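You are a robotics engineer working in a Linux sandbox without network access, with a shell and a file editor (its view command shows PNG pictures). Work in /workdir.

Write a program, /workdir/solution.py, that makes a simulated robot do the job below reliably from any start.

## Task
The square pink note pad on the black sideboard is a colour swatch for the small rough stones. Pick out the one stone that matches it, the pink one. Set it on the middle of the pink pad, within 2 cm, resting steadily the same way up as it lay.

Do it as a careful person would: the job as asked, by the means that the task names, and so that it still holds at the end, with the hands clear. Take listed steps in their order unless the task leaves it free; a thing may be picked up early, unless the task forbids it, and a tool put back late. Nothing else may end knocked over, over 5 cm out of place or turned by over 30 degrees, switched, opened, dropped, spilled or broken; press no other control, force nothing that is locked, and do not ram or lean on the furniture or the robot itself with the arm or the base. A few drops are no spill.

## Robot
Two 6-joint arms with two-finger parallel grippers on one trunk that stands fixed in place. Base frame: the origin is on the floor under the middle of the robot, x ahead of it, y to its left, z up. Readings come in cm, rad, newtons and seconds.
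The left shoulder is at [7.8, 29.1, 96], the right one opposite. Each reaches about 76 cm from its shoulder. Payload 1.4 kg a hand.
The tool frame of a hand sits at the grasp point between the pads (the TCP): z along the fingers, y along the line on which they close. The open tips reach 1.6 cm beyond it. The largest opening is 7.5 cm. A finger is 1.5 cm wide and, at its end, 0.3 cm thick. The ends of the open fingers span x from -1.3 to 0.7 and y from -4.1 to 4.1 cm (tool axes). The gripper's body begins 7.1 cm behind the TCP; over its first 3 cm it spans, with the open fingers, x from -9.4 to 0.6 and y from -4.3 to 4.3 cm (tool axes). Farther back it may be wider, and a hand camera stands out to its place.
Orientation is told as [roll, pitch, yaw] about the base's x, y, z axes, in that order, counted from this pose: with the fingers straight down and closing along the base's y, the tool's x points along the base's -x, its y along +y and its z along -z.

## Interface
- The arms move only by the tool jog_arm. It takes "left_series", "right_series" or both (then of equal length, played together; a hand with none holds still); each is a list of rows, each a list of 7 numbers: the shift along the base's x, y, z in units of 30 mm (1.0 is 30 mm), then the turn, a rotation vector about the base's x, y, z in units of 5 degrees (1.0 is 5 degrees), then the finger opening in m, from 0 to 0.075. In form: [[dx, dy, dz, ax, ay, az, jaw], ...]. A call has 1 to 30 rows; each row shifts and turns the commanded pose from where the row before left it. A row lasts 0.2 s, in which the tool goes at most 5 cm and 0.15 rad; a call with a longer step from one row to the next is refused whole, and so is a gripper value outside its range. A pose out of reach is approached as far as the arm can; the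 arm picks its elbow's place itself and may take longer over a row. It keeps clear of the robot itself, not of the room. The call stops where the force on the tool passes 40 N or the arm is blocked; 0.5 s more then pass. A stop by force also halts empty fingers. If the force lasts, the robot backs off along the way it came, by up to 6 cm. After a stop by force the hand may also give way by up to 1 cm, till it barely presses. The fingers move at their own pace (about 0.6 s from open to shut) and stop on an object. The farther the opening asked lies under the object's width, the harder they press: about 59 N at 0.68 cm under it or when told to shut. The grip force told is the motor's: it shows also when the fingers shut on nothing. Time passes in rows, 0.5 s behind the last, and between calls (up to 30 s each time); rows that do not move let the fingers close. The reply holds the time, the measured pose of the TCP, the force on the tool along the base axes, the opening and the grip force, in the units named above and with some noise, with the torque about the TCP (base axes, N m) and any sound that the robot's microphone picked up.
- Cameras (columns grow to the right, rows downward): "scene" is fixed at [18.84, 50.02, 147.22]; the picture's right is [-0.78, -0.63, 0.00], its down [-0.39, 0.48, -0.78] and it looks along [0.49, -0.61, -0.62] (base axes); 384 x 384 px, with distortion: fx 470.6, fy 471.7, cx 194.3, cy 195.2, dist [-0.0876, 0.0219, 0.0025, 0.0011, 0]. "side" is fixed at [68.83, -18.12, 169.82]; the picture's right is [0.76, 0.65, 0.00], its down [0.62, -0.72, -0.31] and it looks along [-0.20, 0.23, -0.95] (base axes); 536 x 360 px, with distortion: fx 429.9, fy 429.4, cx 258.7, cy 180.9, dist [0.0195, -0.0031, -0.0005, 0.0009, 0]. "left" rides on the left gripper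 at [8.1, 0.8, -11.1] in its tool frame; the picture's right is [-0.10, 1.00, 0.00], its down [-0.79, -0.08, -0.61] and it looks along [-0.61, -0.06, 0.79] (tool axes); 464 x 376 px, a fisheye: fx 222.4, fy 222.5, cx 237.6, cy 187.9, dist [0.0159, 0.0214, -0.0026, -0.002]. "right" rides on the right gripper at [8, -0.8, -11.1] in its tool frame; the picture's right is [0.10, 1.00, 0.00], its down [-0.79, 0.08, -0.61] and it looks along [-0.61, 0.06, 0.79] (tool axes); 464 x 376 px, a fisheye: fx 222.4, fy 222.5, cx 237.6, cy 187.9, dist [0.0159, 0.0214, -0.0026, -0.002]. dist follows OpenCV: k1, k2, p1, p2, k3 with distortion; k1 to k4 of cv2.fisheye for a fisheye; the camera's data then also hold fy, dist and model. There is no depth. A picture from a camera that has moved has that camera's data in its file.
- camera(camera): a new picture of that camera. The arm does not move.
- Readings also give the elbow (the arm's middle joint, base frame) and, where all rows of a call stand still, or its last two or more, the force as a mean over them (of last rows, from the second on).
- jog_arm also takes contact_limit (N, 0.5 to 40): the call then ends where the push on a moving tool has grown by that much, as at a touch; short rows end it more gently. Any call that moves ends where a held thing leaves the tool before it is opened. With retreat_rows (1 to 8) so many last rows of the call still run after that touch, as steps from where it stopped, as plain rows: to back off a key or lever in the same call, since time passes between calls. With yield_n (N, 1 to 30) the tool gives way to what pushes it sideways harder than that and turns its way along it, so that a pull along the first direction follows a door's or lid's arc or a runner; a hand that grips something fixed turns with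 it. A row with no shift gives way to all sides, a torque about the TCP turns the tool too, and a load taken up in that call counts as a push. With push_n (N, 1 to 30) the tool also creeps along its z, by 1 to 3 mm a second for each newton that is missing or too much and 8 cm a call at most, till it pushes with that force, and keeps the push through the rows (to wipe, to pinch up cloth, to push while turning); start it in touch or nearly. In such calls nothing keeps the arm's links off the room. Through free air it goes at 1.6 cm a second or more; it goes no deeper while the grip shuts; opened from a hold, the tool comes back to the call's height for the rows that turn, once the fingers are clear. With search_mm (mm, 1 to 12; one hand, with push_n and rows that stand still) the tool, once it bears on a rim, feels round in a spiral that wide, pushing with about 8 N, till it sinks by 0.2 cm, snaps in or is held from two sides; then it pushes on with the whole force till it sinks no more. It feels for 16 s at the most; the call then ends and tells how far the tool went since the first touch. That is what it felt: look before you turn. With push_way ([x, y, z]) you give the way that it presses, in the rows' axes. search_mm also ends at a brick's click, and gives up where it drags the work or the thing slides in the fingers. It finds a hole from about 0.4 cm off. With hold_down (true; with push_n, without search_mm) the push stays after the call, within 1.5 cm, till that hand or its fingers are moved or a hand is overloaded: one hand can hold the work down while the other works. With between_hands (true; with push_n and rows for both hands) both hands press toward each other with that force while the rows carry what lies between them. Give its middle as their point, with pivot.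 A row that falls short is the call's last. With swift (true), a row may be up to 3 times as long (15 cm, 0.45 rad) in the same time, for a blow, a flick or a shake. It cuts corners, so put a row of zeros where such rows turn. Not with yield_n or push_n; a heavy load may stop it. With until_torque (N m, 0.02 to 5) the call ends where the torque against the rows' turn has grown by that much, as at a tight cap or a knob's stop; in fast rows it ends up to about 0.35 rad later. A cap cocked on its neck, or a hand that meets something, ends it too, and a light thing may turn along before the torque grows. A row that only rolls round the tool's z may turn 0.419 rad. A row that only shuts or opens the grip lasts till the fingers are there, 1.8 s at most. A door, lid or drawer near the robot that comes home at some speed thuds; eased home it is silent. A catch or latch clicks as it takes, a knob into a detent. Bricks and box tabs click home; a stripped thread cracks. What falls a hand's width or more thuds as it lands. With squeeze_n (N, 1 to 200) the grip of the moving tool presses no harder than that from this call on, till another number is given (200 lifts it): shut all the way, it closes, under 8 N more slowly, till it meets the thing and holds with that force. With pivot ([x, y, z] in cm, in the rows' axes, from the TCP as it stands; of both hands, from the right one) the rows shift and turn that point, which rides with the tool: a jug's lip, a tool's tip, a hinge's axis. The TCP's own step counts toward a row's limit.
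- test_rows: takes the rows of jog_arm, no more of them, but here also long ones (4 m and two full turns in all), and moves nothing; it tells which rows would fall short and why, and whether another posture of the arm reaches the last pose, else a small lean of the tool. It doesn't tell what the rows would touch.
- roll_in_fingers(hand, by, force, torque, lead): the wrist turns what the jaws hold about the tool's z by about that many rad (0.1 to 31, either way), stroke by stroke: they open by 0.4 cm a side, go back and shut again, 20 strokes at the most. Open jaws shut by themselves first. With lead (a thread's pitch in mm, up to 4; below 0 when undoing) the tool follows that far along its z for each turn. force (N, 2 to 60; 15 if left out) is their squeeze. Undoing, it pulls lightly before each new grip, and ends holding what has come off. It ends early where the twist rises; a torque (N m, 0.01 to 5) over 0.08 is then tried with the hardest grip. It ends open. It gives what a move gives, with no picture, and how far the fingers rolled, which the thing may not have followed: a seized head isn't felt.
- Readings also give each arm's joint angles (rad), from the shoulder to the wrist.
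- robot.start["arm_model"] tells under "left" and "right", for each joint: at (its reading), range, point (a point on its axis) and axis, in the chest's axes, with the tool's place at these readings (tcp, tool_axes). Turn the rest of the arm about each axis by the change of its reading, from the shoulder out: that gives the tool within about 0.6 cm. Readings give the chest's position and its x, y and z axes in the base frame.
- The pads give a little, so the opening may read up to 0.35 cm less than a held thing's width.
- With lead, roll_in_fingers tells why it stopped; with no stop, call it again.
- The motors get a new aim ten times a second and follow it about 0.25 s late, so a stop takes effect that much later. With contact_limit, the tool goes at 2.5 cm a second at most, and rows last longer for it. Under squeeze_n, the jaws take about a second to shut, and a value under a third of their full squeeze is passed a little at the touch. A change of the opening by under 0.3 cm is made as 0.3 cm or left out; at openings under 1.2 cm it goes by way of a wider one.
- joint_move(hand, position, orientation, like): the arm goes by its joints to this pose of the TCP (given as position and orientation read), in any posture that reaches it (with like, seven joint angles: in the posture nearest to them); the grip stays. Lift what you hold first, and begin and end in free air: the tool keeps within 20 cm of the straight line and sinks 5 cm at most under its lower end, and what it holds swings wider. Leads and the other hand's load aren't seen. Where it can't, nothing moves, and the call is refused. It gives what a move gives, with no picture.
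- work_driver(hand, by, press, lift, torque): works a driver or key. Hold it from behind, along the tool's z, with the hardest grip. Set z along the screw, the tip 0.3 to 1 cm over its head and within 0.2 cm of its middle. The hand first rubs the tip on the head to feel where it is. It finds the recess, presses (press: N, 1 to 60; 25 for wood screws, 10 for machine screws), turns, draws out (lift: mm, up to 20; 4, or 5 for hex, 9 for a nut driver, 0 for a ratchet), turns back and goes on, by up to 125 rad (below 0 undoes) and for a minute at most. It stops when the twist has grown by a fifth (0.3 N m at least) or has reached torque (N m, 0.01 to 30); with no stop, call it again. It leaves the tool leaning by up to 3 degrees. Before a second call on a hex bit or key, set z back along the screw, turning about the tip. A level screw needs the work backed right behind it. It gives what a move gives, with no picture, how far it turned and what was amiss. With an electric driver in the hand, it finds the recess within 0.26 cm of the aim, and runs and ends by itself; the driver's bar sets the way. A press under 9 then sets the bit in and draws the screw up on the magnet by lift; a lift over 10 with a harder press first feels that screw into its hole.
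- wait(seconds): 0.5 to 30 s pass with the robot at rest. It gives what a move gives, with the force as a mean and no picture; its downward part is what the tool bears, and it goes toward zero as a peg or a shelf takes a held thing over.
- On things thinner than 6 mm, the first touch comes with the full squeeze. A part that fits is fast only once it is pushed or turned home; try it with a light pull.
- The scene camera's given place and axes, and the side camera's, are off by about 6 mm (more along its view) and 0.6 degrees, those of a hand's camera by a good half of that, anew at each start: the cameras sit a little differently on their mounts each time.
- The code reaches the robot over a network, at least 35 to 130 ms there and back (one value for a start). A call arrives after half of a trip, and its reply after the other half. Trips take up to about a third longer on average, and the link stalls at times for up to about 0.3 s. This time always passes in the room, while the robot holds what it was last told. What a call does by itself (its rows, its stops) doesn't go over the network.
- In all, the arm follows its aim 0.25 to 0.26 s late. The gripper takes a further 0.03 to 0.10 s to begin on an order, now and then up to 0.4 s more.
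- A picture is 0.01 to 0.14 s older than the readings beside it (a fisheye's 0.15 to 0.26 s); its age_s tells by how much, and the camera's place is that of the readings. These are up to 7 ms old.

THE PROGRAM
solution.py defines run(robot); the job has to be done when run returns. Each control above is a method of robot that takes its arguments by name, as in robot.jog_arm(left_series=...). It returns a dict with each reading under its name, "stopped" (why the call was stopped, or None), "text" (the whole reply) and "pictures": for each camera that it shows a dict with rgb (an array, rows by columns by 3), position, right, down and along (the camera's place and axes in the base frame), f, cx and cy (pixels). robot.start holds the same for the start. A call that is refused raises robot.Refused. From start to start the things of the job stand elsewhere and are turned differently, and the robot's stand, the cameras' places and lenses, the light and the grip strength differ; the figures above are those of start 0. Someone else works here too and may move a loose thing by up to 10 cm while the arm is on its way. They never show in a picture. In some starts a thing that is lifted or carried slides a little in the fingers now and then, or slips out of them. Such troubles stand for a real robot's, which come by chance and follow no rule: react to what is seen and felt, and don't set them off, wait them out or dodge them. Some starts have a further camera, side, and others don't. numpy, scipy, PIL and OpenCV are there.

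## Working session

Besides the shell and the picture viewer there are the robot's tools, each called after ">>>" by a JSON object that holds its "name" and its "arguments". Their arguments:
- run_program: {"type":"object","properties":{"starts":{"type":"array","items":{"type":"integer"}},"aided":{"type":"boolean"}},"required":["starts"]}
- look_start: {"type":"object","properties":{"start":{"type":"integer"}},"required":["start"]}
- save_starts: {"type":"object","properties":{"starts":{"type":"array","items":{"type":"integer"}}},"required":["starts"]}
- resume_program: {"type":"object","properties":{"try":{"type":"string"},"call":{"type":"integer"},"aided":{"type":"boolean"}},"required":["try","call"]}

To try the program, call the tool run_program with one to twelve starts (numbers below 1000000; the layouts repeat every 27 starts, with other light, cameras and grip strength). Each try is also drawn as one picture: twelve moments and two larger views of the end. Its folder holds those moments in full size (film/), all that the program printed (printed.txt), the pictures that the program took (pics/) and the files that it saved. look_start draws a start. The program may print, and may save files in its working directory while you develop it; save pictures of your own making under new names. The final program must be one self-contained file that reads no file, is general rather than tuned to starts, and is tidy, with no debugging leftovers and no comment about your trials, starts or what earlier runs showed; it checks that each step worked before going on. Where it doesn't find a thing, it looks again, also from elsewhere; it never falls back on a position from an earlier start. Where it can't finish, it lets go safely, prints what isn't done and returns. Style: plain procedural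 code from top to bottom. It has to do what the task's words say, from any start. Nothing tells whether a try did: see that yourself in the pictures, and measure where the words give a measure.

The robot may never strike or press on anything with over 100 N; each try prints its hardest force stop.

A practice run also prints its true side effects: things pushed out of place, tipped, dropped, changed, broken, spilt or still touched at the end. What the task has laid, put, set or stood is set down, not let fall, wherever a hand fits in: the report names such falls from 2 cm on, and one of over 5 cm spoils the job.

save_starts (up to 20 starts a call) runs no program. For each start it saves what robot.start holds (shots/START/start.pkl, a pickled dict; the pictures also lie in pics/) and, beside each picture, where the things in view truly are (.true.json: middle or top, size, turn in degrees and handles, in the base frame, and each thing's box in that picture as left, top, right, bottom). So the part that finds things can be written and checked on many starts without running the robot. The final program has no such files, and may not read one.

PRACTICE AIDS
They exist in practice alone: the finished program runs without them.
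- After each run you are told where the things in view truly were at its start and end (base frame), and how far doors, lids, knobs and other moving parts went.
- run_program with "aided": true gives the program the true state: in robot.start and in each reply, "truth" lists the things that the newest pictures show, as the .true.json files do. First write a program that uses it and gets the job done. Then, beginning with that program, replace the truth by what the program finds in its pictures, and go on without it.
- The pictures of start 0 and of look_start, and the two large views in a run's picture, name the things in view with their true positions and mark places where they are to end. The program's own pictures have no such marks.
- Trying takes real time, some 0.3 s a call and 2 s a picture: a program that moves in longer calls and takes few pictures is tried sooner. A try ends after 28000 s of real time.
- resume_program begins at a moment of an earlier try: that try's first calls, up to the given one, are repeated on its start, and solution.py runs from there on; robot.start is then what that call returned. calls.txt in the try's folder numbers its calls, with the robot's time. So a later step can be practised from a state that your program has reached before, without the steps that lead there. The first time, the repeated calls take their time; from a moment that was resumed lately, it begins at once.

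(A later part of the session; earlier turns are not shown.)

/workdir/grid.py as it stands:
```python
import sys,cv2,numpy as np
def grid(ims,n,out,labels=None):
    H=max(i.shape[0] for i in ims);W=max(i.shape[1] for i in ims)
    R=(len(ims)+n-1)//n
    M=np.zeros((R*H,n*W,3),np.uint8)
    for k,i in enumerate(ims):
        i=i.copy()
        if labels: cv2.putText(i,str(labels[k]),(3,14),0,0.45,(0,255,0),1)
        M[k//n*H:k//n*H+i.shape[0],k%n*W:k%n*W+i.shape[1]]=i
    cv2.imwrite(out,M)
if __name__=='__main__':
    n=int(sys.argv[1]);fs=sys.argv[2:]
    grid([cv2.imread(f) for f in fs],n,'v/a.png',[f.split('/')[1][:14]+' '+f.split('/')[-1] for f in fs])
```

>>> {"name": "run_program", "arguments": {"starts": [0,1,3,5,16,17], "aided": true}}

```text
start 0: the program ran to its end; ended at 28 s after 28 calls; force stops 0; side effects: none; picture: runs/007_start0/film.png
truly, at the start (base frame, cm): rhodonite stone middle [66.4, 16.1, 83.5], turned -144.0 degrees; sticky notes middle [62.3, -16.8, 82.5], turned -86.0 degrees; quartz stone middle [64.7, 11.1, 83.5], turned -72.0 degrees; coral piece middle [63.4, 31.3, 86.8], turned -90.0 degrees; stone dish middle [69.0, 12.5, 83.9], turned -90.0 degrees; quartz stone middle [69.0, 8.0, 83.7], turned 0.0 degrees; malachite stone middle [59.5, -30.0, 82.9], turned -90.0 degrees
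truly, at the end (base frame, cm): rhodonite stone middle [66.4, 16.1, 83.5], turned -144.0 degrees; sticky notes middle [62.3, -16.8, 82.5], turned -86.0 degrees; salt lamp middle [76.0, -12.5, 92.2], turned -90.0 degrees; malachite stone middle [59.5, -30.0, 82.9], turned -90.0 degrees; salt lamp switch middle [76.7, -20.2, 85.4], turned to 50.0 degrees (shut 0.0, open 50.0); cactus carving middle [80.0, -28.0, 89.5], turned -30.0 degrees; quartz stone middle [69.0, 8.0, 83.7], turned 0.0 degrees; table flag middle [66.5, -35.7, 105.5], turned 40.0 degrees; quartz stone middle [64.7, 11.1, 83.5], turned -72.0 degrees; black sideboard top drawer middle [70.2, -17.5, 60.6], slid to 0.0 (shut 0.0, open 28.0); pyrite cluster middle [62.8, -42.5, 83.9], turned -90.0 degrees; brass trophy middle [85.0, 0.0, 89.8], turned -80.0 degrees; stone dish middle [69.0, 12.5, 83.9], turned -90.0 degrees; agate stone middle [73.3, 11.1, 83.4], turned 72.0 degrees; salt lamp cord middle [91.9, -12.0, 83.1]; vase middle [91.0, -21.0, 92.7], turned -90.0 degrees
truly, parts that move: salt lamp switch turns from 0 (shut) to 50 (open) degrees: 50 at the start, 50 to 50 on the way, 50 at the end; black sideboard top drawer slides from 0 (shut) to 280 (open) mm: 0 at the start, 0 to 0 on the way, 0 at the end
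go [57.6 18.1 95. ] err [-0.09 -0.13  0.6 ] [-0.1 -0.6  0.1] None [0.69, -0.33, 1.47] 6.0 0.1 5.4 []
go [54.8  9.3 95. ] err [-0.03  0.04  0.18] [ 0.1 -0.2  0.2] None [-1.96, 1.25, -0.17] 6.0 0.0 7.4 []
go [50.5  1.2 95. ] err [ 0.05  0.28 -0.36] [0.1 0.2 0.5] None [-5.05, 3.26, -2.79] 6.0 0.0 9.5 []
go [58.5  1.  93. ] err [ 0.12 -0.39  0.27] [-0.1 -0.1 -0.1] None [2.43, -2.03, 1.31] 6.0 0.1 11.8 []
go [61.2  6.6 93. ] err [-0.19 -0.2  -0.37] [ 0.2  0.6 -0.4] None [-3.52, 0.92, -1.51] 6.0 0.0 13.6 []
go [64.5 16.5 93. ] err [-0.2  -0.22 -0.43] [ 0.2  0.5 -0.1] None [-4.67, 1.24, -1.56] 6.0 0.1 15.9 []
go [66.4 16.1 91. ] err [-0.16 -0.17  0.35] [ 0.  -0.1 -0.1] None [-8.5, 1.46, -0.63] 6.0 0.1 17.3 []
go [66.4 16.1 89. ] err [ 0.   -0.18  1.12] [-0.1 -0.6 -0.1] None [-1.35, -0.15, 2.17] 6.0 0.1 18.6 []
go [66.4 16.1 92. ] err [-0.35  0.05 -1.32] [0.3 1.4 0.1] None [0.84, -0.51, -2.85] 6.0 0.0 20.0 []
go [65.6 13.  92. ] err [-0.25  0.26 -1.06] [0.3 1.3 0.3] None [-1.42, 0.43, -2.32] 6.0 0.0 21.5 []
go [ 60.2 -15.1  91. ] err [0.07 0.16 0.89] [-0.7 -0.8  0.4] None [-4.86, 4.11, -0.16] 6.0 0.0 26.7 []
go [ 61.8 -16.3  88. ] err [0.26 0.42 0.61] [-0.4 -0.6  0.5] None [-8.49, 7.56, 0.2] 6.0 0.1 28.1 []

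start 1: the program ran to its end; ended at 31 s after 28 calls; force stops 0; side effects: none; picture: runs/007_start1/film.png
truly, at the start (base frame, cm): rhodonite stone middle [66.4, 11.1, 83.5], turned -144.0 degrees; sticky notes middle [60.0, -12.9, 82.5], turned 85.0 degrees; coral piece middle [63.4, 26.3, 86.8], turned -90.0 degrees
truly, at the end (base frame, cm): rhodonite stone middle [66.4, 11.1, 83.5], turned -144.0 degrees; sticky notes middle [60.0, -12.9, 82.5], turned 85.0 degrees; salt lamp middle [76.0, -17.5, 92.2], turned -90.0 degrees; quartz stone middle [69.0, 3.0, 83.7], turned 0.0 degrees; quartz stone middle [64.7, 6.1, 83.5], turned -72.0 degrees; salt lamp switch middle [76.7, -25.2, 85.4], turned to 50.0 degrees (shut 0.0, open 50.0); stone dish middle [69.0, 7.5, 83.9], turned -90.0 degrees; agate stone middle [73.3, 6.1, 83.4], turned 72.0 degrees; malachite stone middle [59.5, -35.0, 82.9], turned -90.0 degrees; brass trophy middle [85.0, -5.0, 89.8], turned -80.0 degrees; obsidian stone middle [71.6, 11.1, 83.6], turned 144.0 degrees; cactus carving middle [80.0, -33.0, 89.5], turned -30.0 degrees; black sideboard top drawer middle [70.2, -22.5, 60.6], slid to 0.0 (shut 0.0, open 28.0); salt lamp cord middle [91.9, -17.0, 83.1]; table flag middle [66.5, -40.7, 105.5], turned 40.0 degrees; vase middle [91.0, -26.0, 92.7], turned -90.0 degrees
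truly, parts that move: black sideboard top drawer slides from 0 (shut) to 280 (open) mm: 0 at the start, 0 to 0 on the way, 0 at the end; salt lamp switch turns from 0 (shut) to 50 (open) degrees: 50 at the start, 50 to 50 on the way, 50 at the end
go [57.8 13.8 95. ] err [-0.06  0.15  0.28] [-0.1 -0.2 -0.1] None [-0.73, 0.54, 0.37] 6.0 0.0 7.0 []
go [54.2  5.  95. ] err [0.04 0.09 0.34] [-0.1 -0.2  0.3] None [-2.96, 1.44, -0.6] 6.0 0.0 9.2 []
go [49.1 -3.  95. ] err [-0.1   0.09 -0.2 ] [0.2 0.3 0.1] None [-5.64, 4.05, -2.76] 6.0 0.0 11.4 []
go [57.2 -3.7 93. ] err [-0.14 -0.16 -0.51] [ 0.6  0.7 -0.2] None [3.73, -2.52, 0.43] 6.0 0.0 13.8 []
go [60.4  1.8 93. ] err [-0.31 -0.1  -0.88] [ 0.7  0.8 -0.2] None [-2.21, 0.85, -1.62] 6.0 0.0 15.7 []
go [64.5 11.7 93. ] err [-0.3  -0.03 -0.62] [ 0.4  0.5 -0.4] None [-3.09, 0.74, -1.16] 6.0 0.1 18.1 []
go [66.4 11.1 91. ] err [-0.08 -0.12  0.66] [ 0.  -0.9 -0.3] None [-9.02, 2.3, -0.41] 6.0 0.0 19.7 []
go [66.4 11.1 89. ] err [ 0.02 -0.19  1.08] [ 0.  -0.9 -0.3] None [-0.9, 0.4, 2.06] 6.0 0.0 21.1 []
go [66.4 11.1 92. ] err [-0.25 -0.06 -1.02] [ 0.5  0.8 -0.4] None [-0.35, -0.19, -2.41] 6.0 0.0 22.7 []
go [65.3  8.  92. ] err [-0.17  0.05 -0.91] [ 0.5  0.8 -0.1] None [0.55, 0.25, -1.44] 6.0 0.0 24.3 []
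go [ 58.4 -11.7  91. ] err [0.07 0.1  0.78] [-0.4 -0.3  0.3] None [-3.1, 2.6, 0.49] 6.0 0.0 28.9 []
go [ 60.  -12.9  88. ] err [0.03 0.12 0.81] [-0.5 -0.5  0.4] None [-9.16, 7.06, 0.55] 6.0 0.1 30.4 []

start 3: the program ran to its end; ended at 29 s after 28 calls; force stops 0; side effects: none; picture: runs/007_start3/film.png
truly, at the start (base frame, cm): rhodonite stone middle [66.4, 16.1, 83.5], turned -144.0 degrees; sticky notes middle [60.2, -9.5, 82.5], turned 42.0 degrees; malachite stone middle [59.5, -30.0, 82.9], turned -90.0 degrees; quartz stone middle [64.7, 11.1, 83.5], turned -72.0 degrees; coral piece middle [63.4, 31.3, 86.8], turned -90.0 degrees; stone dish middle [69.0, 12.5, 83.9], turned -90.0 degrees; table flag middle [66.5, -35.7, 105.5], turned 40.0 degrees; quartz stone middle [69.0, 8.0, 83.7], turned 0.0 degrees
truly, at the end (base frame, cm): rhodonite stone middle [66.4, 16.1, 83.5], turned -144.0 degrees; sticky notes middle [60.2, -9.5, 82.5], turned 42.0 degrees; salt lamp middle [76.0, -12.5, 92.2], turned -90.0 degrees; quartz stone middle [69.0, 8.0, 83.7], turned 0.0 degrees; salt lamp switch middle [76.7, -20.2, 85.4], turned to 50.0 degrees (shut 0.0, open 50.0); quartz stone middle [64.7, 11.1, 83.5], turned -72.0 degrees; malachite stone middle [59.5, -30.0, 82.9], turned -90.0 degrees; stone dish middle [69.0, 12.5, 83.9], turned -90.0 degrees; agate stone middle [73.3, 11.1, 83.4], turned 72.0 degrees; brass trophy middle [85.0, 0.0, 89.8], turned -80.0 degrees; cactus carving middle [80.0, -28.0, 89.5], turned -30.0 degrees; obsidian stone middle [71.6, 16.1, 83.6], turned 144.0 degrees; black sideboard top drawer middle [70.2, -17.5, 60.6], slid to 0.0 (shut 0.0, open 28.0); table flag middle [66.5, -35.7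, 105.5], turned 40.0 degrees; salt lamp cord middle [91.9, -12.0, 83.1]; vase middle [91.0, -21.0, 92.7], turned -90.0 degrees
truly, parts that move: black sideboard top drawer slides from 0 (shut) to 280 (open) mm: 0 at the start, 0 to 0 on the way, 0 at the end; salt lamp switch turns from 0 (shut) to 50 (open) degrees: 50 at the start, 50 to 50 on the way, 50 at the end
go [57.6 18.1 95. ] err [-0.22 -0.03  0.77] [-0.2 -0.7  0. ] None [-0.66, -0.75, 1.0] 6.0 0.0 5.4 []
go [54.8  9.3 95. ] err [-0.14  0.09  0.36] [-0.1 -0.3  0. ] None [-7.83, 3.65, -2.63] 6.0 0.1 7.5 []
go [50.5  1.2 95. ] err [-0.16  0.17  0.22] [-0.3 -0.2  0. ] None [-3.9, 3.13, -1.42] 6.0 0.0 9.7 []
go [58.5  1.  93. ] err [-0.11 -0.09  0.  ] [-0. -0. -0.] None [1.43, -1.32, 0.55] 6.0 0.1 12.1 []
go [61.2  6.6 93. ] err [-0.11 -0.1  -0.07] [ 0.1  0.1 -0.1] None [-0.19, -0.34, -0.68] 6.0 0.0 14.0 []
go [64.5 16.5 93. ] err [-0.27 -0.13 -0.63] [ 0.1  0.5 -0.2] None [-2.76, 0.34, -1.49] 6.0 0.0 16.4 []
go [66.4 16.1 91. ] err [-0.3  -0.13  0.21] [ 0.1 -0.  -0.1] None [-7.91, 1.41, -0.38] 6.0 0.1 17.9 []
go [66.4 16.1 89. ] err [ 0.02 -0.24  0.95] [-0.1 -0.9 -0.1] None [1.28, -0.05, 2.55] 6.0 0.0 19.3 []
go [66.4 16.1 92. ] err [-0.42 -0.14 -1.61] [ 0.4  1.4 -0.1] None [-0.62, -0.2, -3.5] 6.0 0.0 20.9 []
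go [65.6 13.  92. ] err [-0.26  0.23 -1.28] [0.3 1.3 0.2] None [3.86, -0.8, -1.42] 6.0 0.1 22.4 []
go [58.6 -8.3 91. ] err [-0.1   0.35  0.32] [-0.   0.3  0.3] None [-6.63, 5.13, 0.18] 6.0 0.1 27.0 []
go [60.2 -9.5 88. ] err [-0.17  0.37  0.3 ] [0.1 0.4 0.3] None [-7.25, 5.3, 0.91] 6.0 0.1 28.6 []

start 5: the program ran to its end; ended at 28 s after 28 calls; force stops 0; side effects: none; picture: runs/007_start5/film.png
truly, at the start (base frame, cm): rhodonite stone middle [66.4, 6.1, 83.5], turned -144.0 degrees; sticky notes middle [61.9, -14.6, 82.5], turned 2.0 degrees; quartz stone middle [64.7, 1.1, 83.5], turned -72.0 degrees; malachite stone middle [59.5, -40.0, 82.9], turned -90.0 degrees; quartz stone middle [69.0, -2.0, 83.7], turned 0.0 degrees
truly, at the end (base frame, cm): rhodonite stone middle [66.4, 6.1, 83.5], turned -144.0 degrees; sticky notes middle [61.9, -14.6, 82.5], turned 2.0 degrees; quartz stone middle [69.0, -2.0, 83.7], turned 0.0 degrees; salt lamp middle [76.0, -22.5, 92.2], turned -90.0 degrees; quartz stone middle [64.7, 1.1, 83.5], turned -72.0 degrees; stone dish middle [69.0, 2.5, 83.9], turned -90.0 degrees; agate stone middle [73.3, 1.1, 83.4], turned 72.0 degrees; salt lamp switch middle [76.6, -30.2, 85.4], turned to 50.0 degrees (shut 0.0, open 50.0); obsidian stone middle [71.6, 6.1, 83.6], turned 144.0 degrees; brass trophy middle [85.0, -10.0, 89.8], turned -80.0 degrees; malachite stone middle [59.5, -40.0, 82.9], turned -90.0 degrees; cactus carving middle [80.0, -38.0, 89.5], turned -30.0 degrees; salt lamp cord middle [91.9, -22.0, 83.1]; black sideboard top drawer middle [70.2, -27.5, 60.6], slid to 0.0 (shut 0.0, open 28.0); ornament stand middle [88.0, 5.0, 97.4], turned -90.0 degrees; vase middle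 [91.0, -31.0, 92.7], turned -90.0 degrees
truly, parts that move: salt lamp switch turns from 0 (shut) to 50 (open) degrees: 50 at the start, 50 to 50 on the way, 50 at the end; black sideboard top drawer slides from 0 (shut) to 280 (open) mm: 0 at the start, 0 to 0 on the way, 0 at the end
go [58.   9.4 95. ] err [-0.2  -0.07  0.64] [-0.3 -0.2  0.1] None [-8.66, 3.47, -2.25] 5.99 0.0 7.1 []
go [53.7  0.7 95. ] err [0.3  0.16 0.67] [-0.3 -0.5  0.1] None [-6.07, 3.64, -1.98] 5.99 0.0 9.2 []
go [47.9 -7.1 95. ] err [0.72 0.95 0.18] [-0.1  0.1  1. ] None [4.0, -2.4, 0.9] 5.99 0.1 10.8 ['left hand out of reach, approached as far as the arm can: row 5 (row 5: the arm would meet the other arm; short by 1.0 cm and 0.017 rad)']
go [55.9 -8.4 93. ] err [-0.15 -0.26 -0.48] [0.4 0.2 0. ] None [4.26, -3.95, 1.28] 5.99 0.1 13.0 []
go [59.6 -3.  93. ] err [-0.17 -0.15 -0.88] [0.5 0.5 0. ] None [1.7, -1.37, -0.53] 5.99 0.1 14.8 []
go [64.5  6.8 93. ] err [-0.13 -0.15 -0.91] [ 0.4  0.5 -0.1] None [-4.79, 1.94, -2.2] 5.99 0.0 17.1 []
go [66.4  6.1 91. ] err [-0.1  -0.18  0.61] [-0.2 -1.  -0.1] None [-8.84, 3.34, -0.64] 5.99 0.1 18.5 []
go [66.4  6.1 89. ] err [ 0.04 -0.23  0.9 ] [-0.1 -0.8 -0.1] None [-2.69, 0.73, 1.85] 5.99 0.0 19.7 []
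go [66.4  6.1 92. ] err [-0.21 -0.11 -1.18] [ 0.6  0.8 -0.1] None [-4.19, 1.21, -2.67] 5.99 0.0 21.1 []
go [65.1  3.  92. ] err [-0.11  0.1  -1.11] [0.5 0.6 0.2] None [7.25, -3.09, -0.49] 5.99 0.1 22.6 []
go [ 60.3 -13.4  91. ] err [0.01 0.05 0.47] [-0.3 -0.4  0.6] None [-3.82, 3.34, 0.63] 5.99 0.0 26.6 []
go [ 61.9 -14.6  88. ] err [ 0.11 -0.05  0.52] [-0.5 -0.6  0.5] None [-11.11, 9.19, 0.67] 5.99 0.0 28.0 []

start 16: the program ran to its end; ended at 26 s after 28 calls; force stops 0; side effects: none; picture: runs/007_start16/film.png
truly, at the start (base frame, cm): rhodonite stone middle [61.4, 16.1, 83.5], turned -144.0 degrees; sticky notes middle [55.6, -6.3, 82.5], turned 87.0 degrees; coral piece middle [58.4, 31.3, 86.8], turned -90.0 degrees; quartz stone middle [59.7, 11.1, 83.5], turned -72.0 degrees; malachite stone middle [54.5, -30.0, 82.9], turned -90.0 degrees; stone dish middle [64.0, 12.5, 83.9], turned -90.0 degrees; quartz stone middle [64.0, 8.0, 83.7], turned 0.0 degrees; obsidian stone middle [66.6, 16.1, 83.6], turned 144.0 degrees; agate stone middle [68.3, 11.1, 83.4], turned 72.0 degrees
truly, at the end (base frame, cm): rhodonite stone middle [61.4, 16.1, 83.5], turned -144.0 degrees; sticky notes middle [55.6, -6.3, 82.5], turned 87.0 degrees; quartz stone middle [64.0, 8.0, 83.7], turned 0.0 degrees; quartz stone middle [59.7, 11.1, 83.5], turned -72.0 degrees; salt lamp middle [71.0, -12.5, 92.2], turned -90.0 degrees; stone dish middle [64.0, 12.5, 83.9], turned -90.0 degrees; agate stone middle [68.3, 11.1, 83.4], turned 72.0 degrees; salt lamp switch middle [71.7, -20.2, 85.4], turned to 50.0 degrees (shut 0.0, open 50.0); obsidian stone middle [66.6, 16.1, 83.6], turned 144.0 degrees; brass trophy middle [80.0, 0.0,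 89.8], turned -80.0 degrees; malachite stone middle [54.5, -30.0, 82.9], turned -90.0 degrees; cactus carving middle [75.0, -28.0, 89.5], turned -30.0 degrees; black sideboard top drawer middle [65.2, -17.5, 60.6], slid to 0.0 (shut 0.0, open 28.0); salt lamp cord middle [86.9, -12.0, 83.1]; ornament stand middle [83.0, 15.0, 97.4], turned -90.0 degrees; vase middle [86.0, -21.0, 92.7], turned -90.0 degrees
truly, parts that move: salt lamp switch turns from 0 (shut) to 50 (open) degrees: 50 at the start, 50 to 50 on the way, 50 at the end; black sideboard top drawer slides from 0 (shut) to 280 (open) mm: 0 at the start, 0 to 0 on the way, 0 at the end
go [52.7 18.3 95. ] err [-0.    0.01 -0.45] [0.3 0.7 0.2] None [5.24, -2.11, 0.86] 6.01 0.1 4.9 []
go [49.9 10.4 95. ] err [ 0.02  0.22 -0.4 ] [0.3 0.5 0.4] None [0.14, 0.19, -0.48] 6.01 0.0 7.0 []
go [45.9  3.  95. ] err [-0.02  0.28 -0.5 ] [0.3 0.7 0.5] None [-1.04, 0.9, -1.65] 6.01 0.2 9.2 []
go [53.7  2.4 93. ] err [-0.06 -0.16  0.24] [-0.1 -0.3 -0.2] None [1.48, -1.42, 1.43] 6.01 0.1 11.4 []
go [56.3  7.5 93. ] err [-0.21 -0.17  0.06] [ 0.1 -0.1 -0.3] None [-1.18, 0.04, 0.23] 6.01 0.0 13.0 []
go [59.5 16.6 93. ] err [-0.15 -0.14  0.06] [ 0.1 -0.3 -0.4] None [-2.94, 0.74, -0.35] 6.01 0.1 15.1 []
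go [61.4 16.1 91. ] err [-0.45 -0.02  0.03] [ 0.3  0.  -0.3] None [-6.91, 0.97, 0.18] 6.01 0.1 16.5 []
go [61.4 16.1 89. ] err [ 0.05 -0.14  0.86] [-0.2 -0.9 -0.1] None [-0.1, -0.49, 1.97] 6.01 0.1 17.7 []
go [61.4 16.1 92. ] err [-0.42 -0.01 -1.51] [ 0.5  1.6 -0.1] None [0.12, -0.43, -3.48] 6.01 0.1 19.1 []
go [60.6 13.2 92. ] err [-0.2   0.28 -0.92] [0.2 0.9 0.4] None [4.54, -1.03, -1.47] 6.01 0.2 20.6 []
go [54.  -5.1 91. ] err [-0.16  0.31  0.25] [-0.1  0.2  0.4] None [-5.49, 3.74, 0.15] 6.01 0.0 24.8 []
go [55.6 -6.3 88. ] err [-0.16  0.34  0.45] [-0.1  0.4  0.3] None [-5.7, 4.49, 1.11] 6.01 0.0 26.2 []

start 17: the program ran to its end; ended at 29 s after 28 calls; force stops 0; side effects: none; picture: runs/007_start17/film.png
truly, at the start (base frame, cm): rhodonite stone middle [66.4, 11.1, 83.5], turned -144.0 degrees; sticky notes middle [60.3, -16.5, 82.5], turned 77.0 degrees; malachite stone middle [59.5, -35.0, 82.9], turned -90.0 degrees; coral piece middle [63.4, 26.3, 86.8], turned -90.0 degrees; quartz stone middle [64.7, 6.1, 83.5], turned -72.0 degrees
truly, at the end (base frame, cm): rhodonite stone middle [66.4, 11.1, 83.5], turned -144.0 degrees; sticky notes middle [60.3, -16.5, 82.5], turned 77.0 degrees; salt lamp middle [76.0, -17.5, 92.2], turned -90.0 degrees; salt lamp switch middle [76.7, -25.2, 85.4], turned to 50.0 degrees (shut 0.0, open 50.0); malachite stone middle [59.5, -35.0, 82.9], turned -90.0 degrees; quartz stone middle [69.0, 3.0, 83.7], turned 0.0 degrees; quartz stone middle [64.7, 6.1, 83.5], turned -72.0 degrees; cactus carving middle [80.0, -33.0, 89.5], turned -30.0 degrees; stone dish middle [69.0, 7.5, 83.9], turned -90.0 degrees; agate stone middle [73.3, 6.1, 83.4], turned 72.0 degrees; brass trophy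 middle [85.0, -5.0, 89.8], turned -80.0 degrees; table flag middle [66.5, -40.7, 105.5], turned 40.0 degrees; obsidian stone middle [71.6, 11.1, 83.6], turned 144.0 degrees; black sideboard top drawer middle [70.2, -22.5, 60.6], slid to 0.0 (shut 0.0, open 28.0); pyrite cluster middle [62.8, -47.5, 83.9], turned -90.0 degrees; salt lamp cord middle [91.9, -17.0, 83.1]
truly, parts that move: black sideboard top drawer slides from 0 (shut) to 280 (open) mm: 0 at the start, 0 to 0 on the way, 0 at the end; salt lamp switch turns from 0 (shut) to 50 (open) degrees: 50 at the start, 50 to 50 on the way, 50 at the end
go [57.8 13.8 95. ] err [-0.1   0.02  0.36] [-0.5 -0.5 -0.1] None [1.22, -0.16, 0.55] 6.0 0.0 6.9 []
go [54.2  5.  95. ] err [-0.15  0.17  0.34] [-0.4 -0.3  0.1] None [-8.46, 4.45, -2.96] 6.0 0.1 9.0 []
go [49.1 -3.  95. ] err [-0.25  0.17  0.27] [-0.6 -0.3 -0. ] None [-5.45, 4.43, -2.09] 6.0 0.1 11.0 []
go [57.2 -3.7 93. ] err [-0.15 -0.31 -0.14] [-0.   0.2 -0.3] None [3.15, -2.3, 1.43] 6.0 0.1 13.2 []
go [60.4  1.8 93. ] err [-0.18 -0.1  -0.74] [ 0.2  0.5 -0.2] None [-2.41, 1.33, -1.06] 6.0 0.0 15.0 []
go [64.5 11.7 93. ] err [-0.33  0.22 -0.91] [ 0.2  0.9 -0. ] None [-0.49, 0.12, -0.94] 6.0 0.0 17.3 []
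go [66.4 11.1 91. ] err [-0.38  0.21  0.27] [-0.1  0.  -0. ] None [-8.44, 2.04, 0.18] 6.0 0.0 18.7 []
go [66.4 11.1 89. ] err [0.   0.04 1.01] [-0.3 -0.8 -0.1] None [0.86, -0.44, 2.05] 6.0 0.1 19.9 []
go [66.4 11.1 92. ] err [-0.38  0.2  -1.53] [ 0.4  1.4 -0.1] None [-0.5, 0.14, -3.44] 6.0 0.0 21.4 []
go [65.3  8.  92. ] err [-0.3   0.32 -1.39] [0.3 1.2 0.1] None [-3.45, 1.3, -2.32] 6.0 0.0 22.8 []
go [ 58.8 -15.2  91. ] err [-0.04  0.13  0.64] [-0.7 -0.5  0.2] None [-6.85, 6.01, -0.47] 6.0 0.0 27.4 []
go [ 60.3 -16.5  88. ] err [0.06 0.05 0.76] [-0.6 -0.4  0.2] None [-10.05, 9.2, 0.39] 6.0 0.0 28.8 []
```

```bash
cd /workdir && cat > show.py <<'E'
import sys,pickle,cv2
from grid import grid
ims=[];lab=[]
for d in sys.argv[2].split(','):
  L=pickle.load(open(f'runs/{d}/log.pkl','rb'))
  for e in L:
    if e[0]=='pic' and (e[3] in sys.argv[3].split(',') or e[1] in sys.argv[3].split(',')):
        ims.append(e[2]['pictures'][e[1]]['rgb'][...,::-1]);lab.append(d+' '+e[1]+' '+str(e[3]))
grid(ims,int(sys.argv[1]),'v/a.png',lab)
E
python3 show.py 3 007_start0 survey,hover-10,hover,hover7,hover5,pad8,pad4,scene,side
```

```text
(no output)
```

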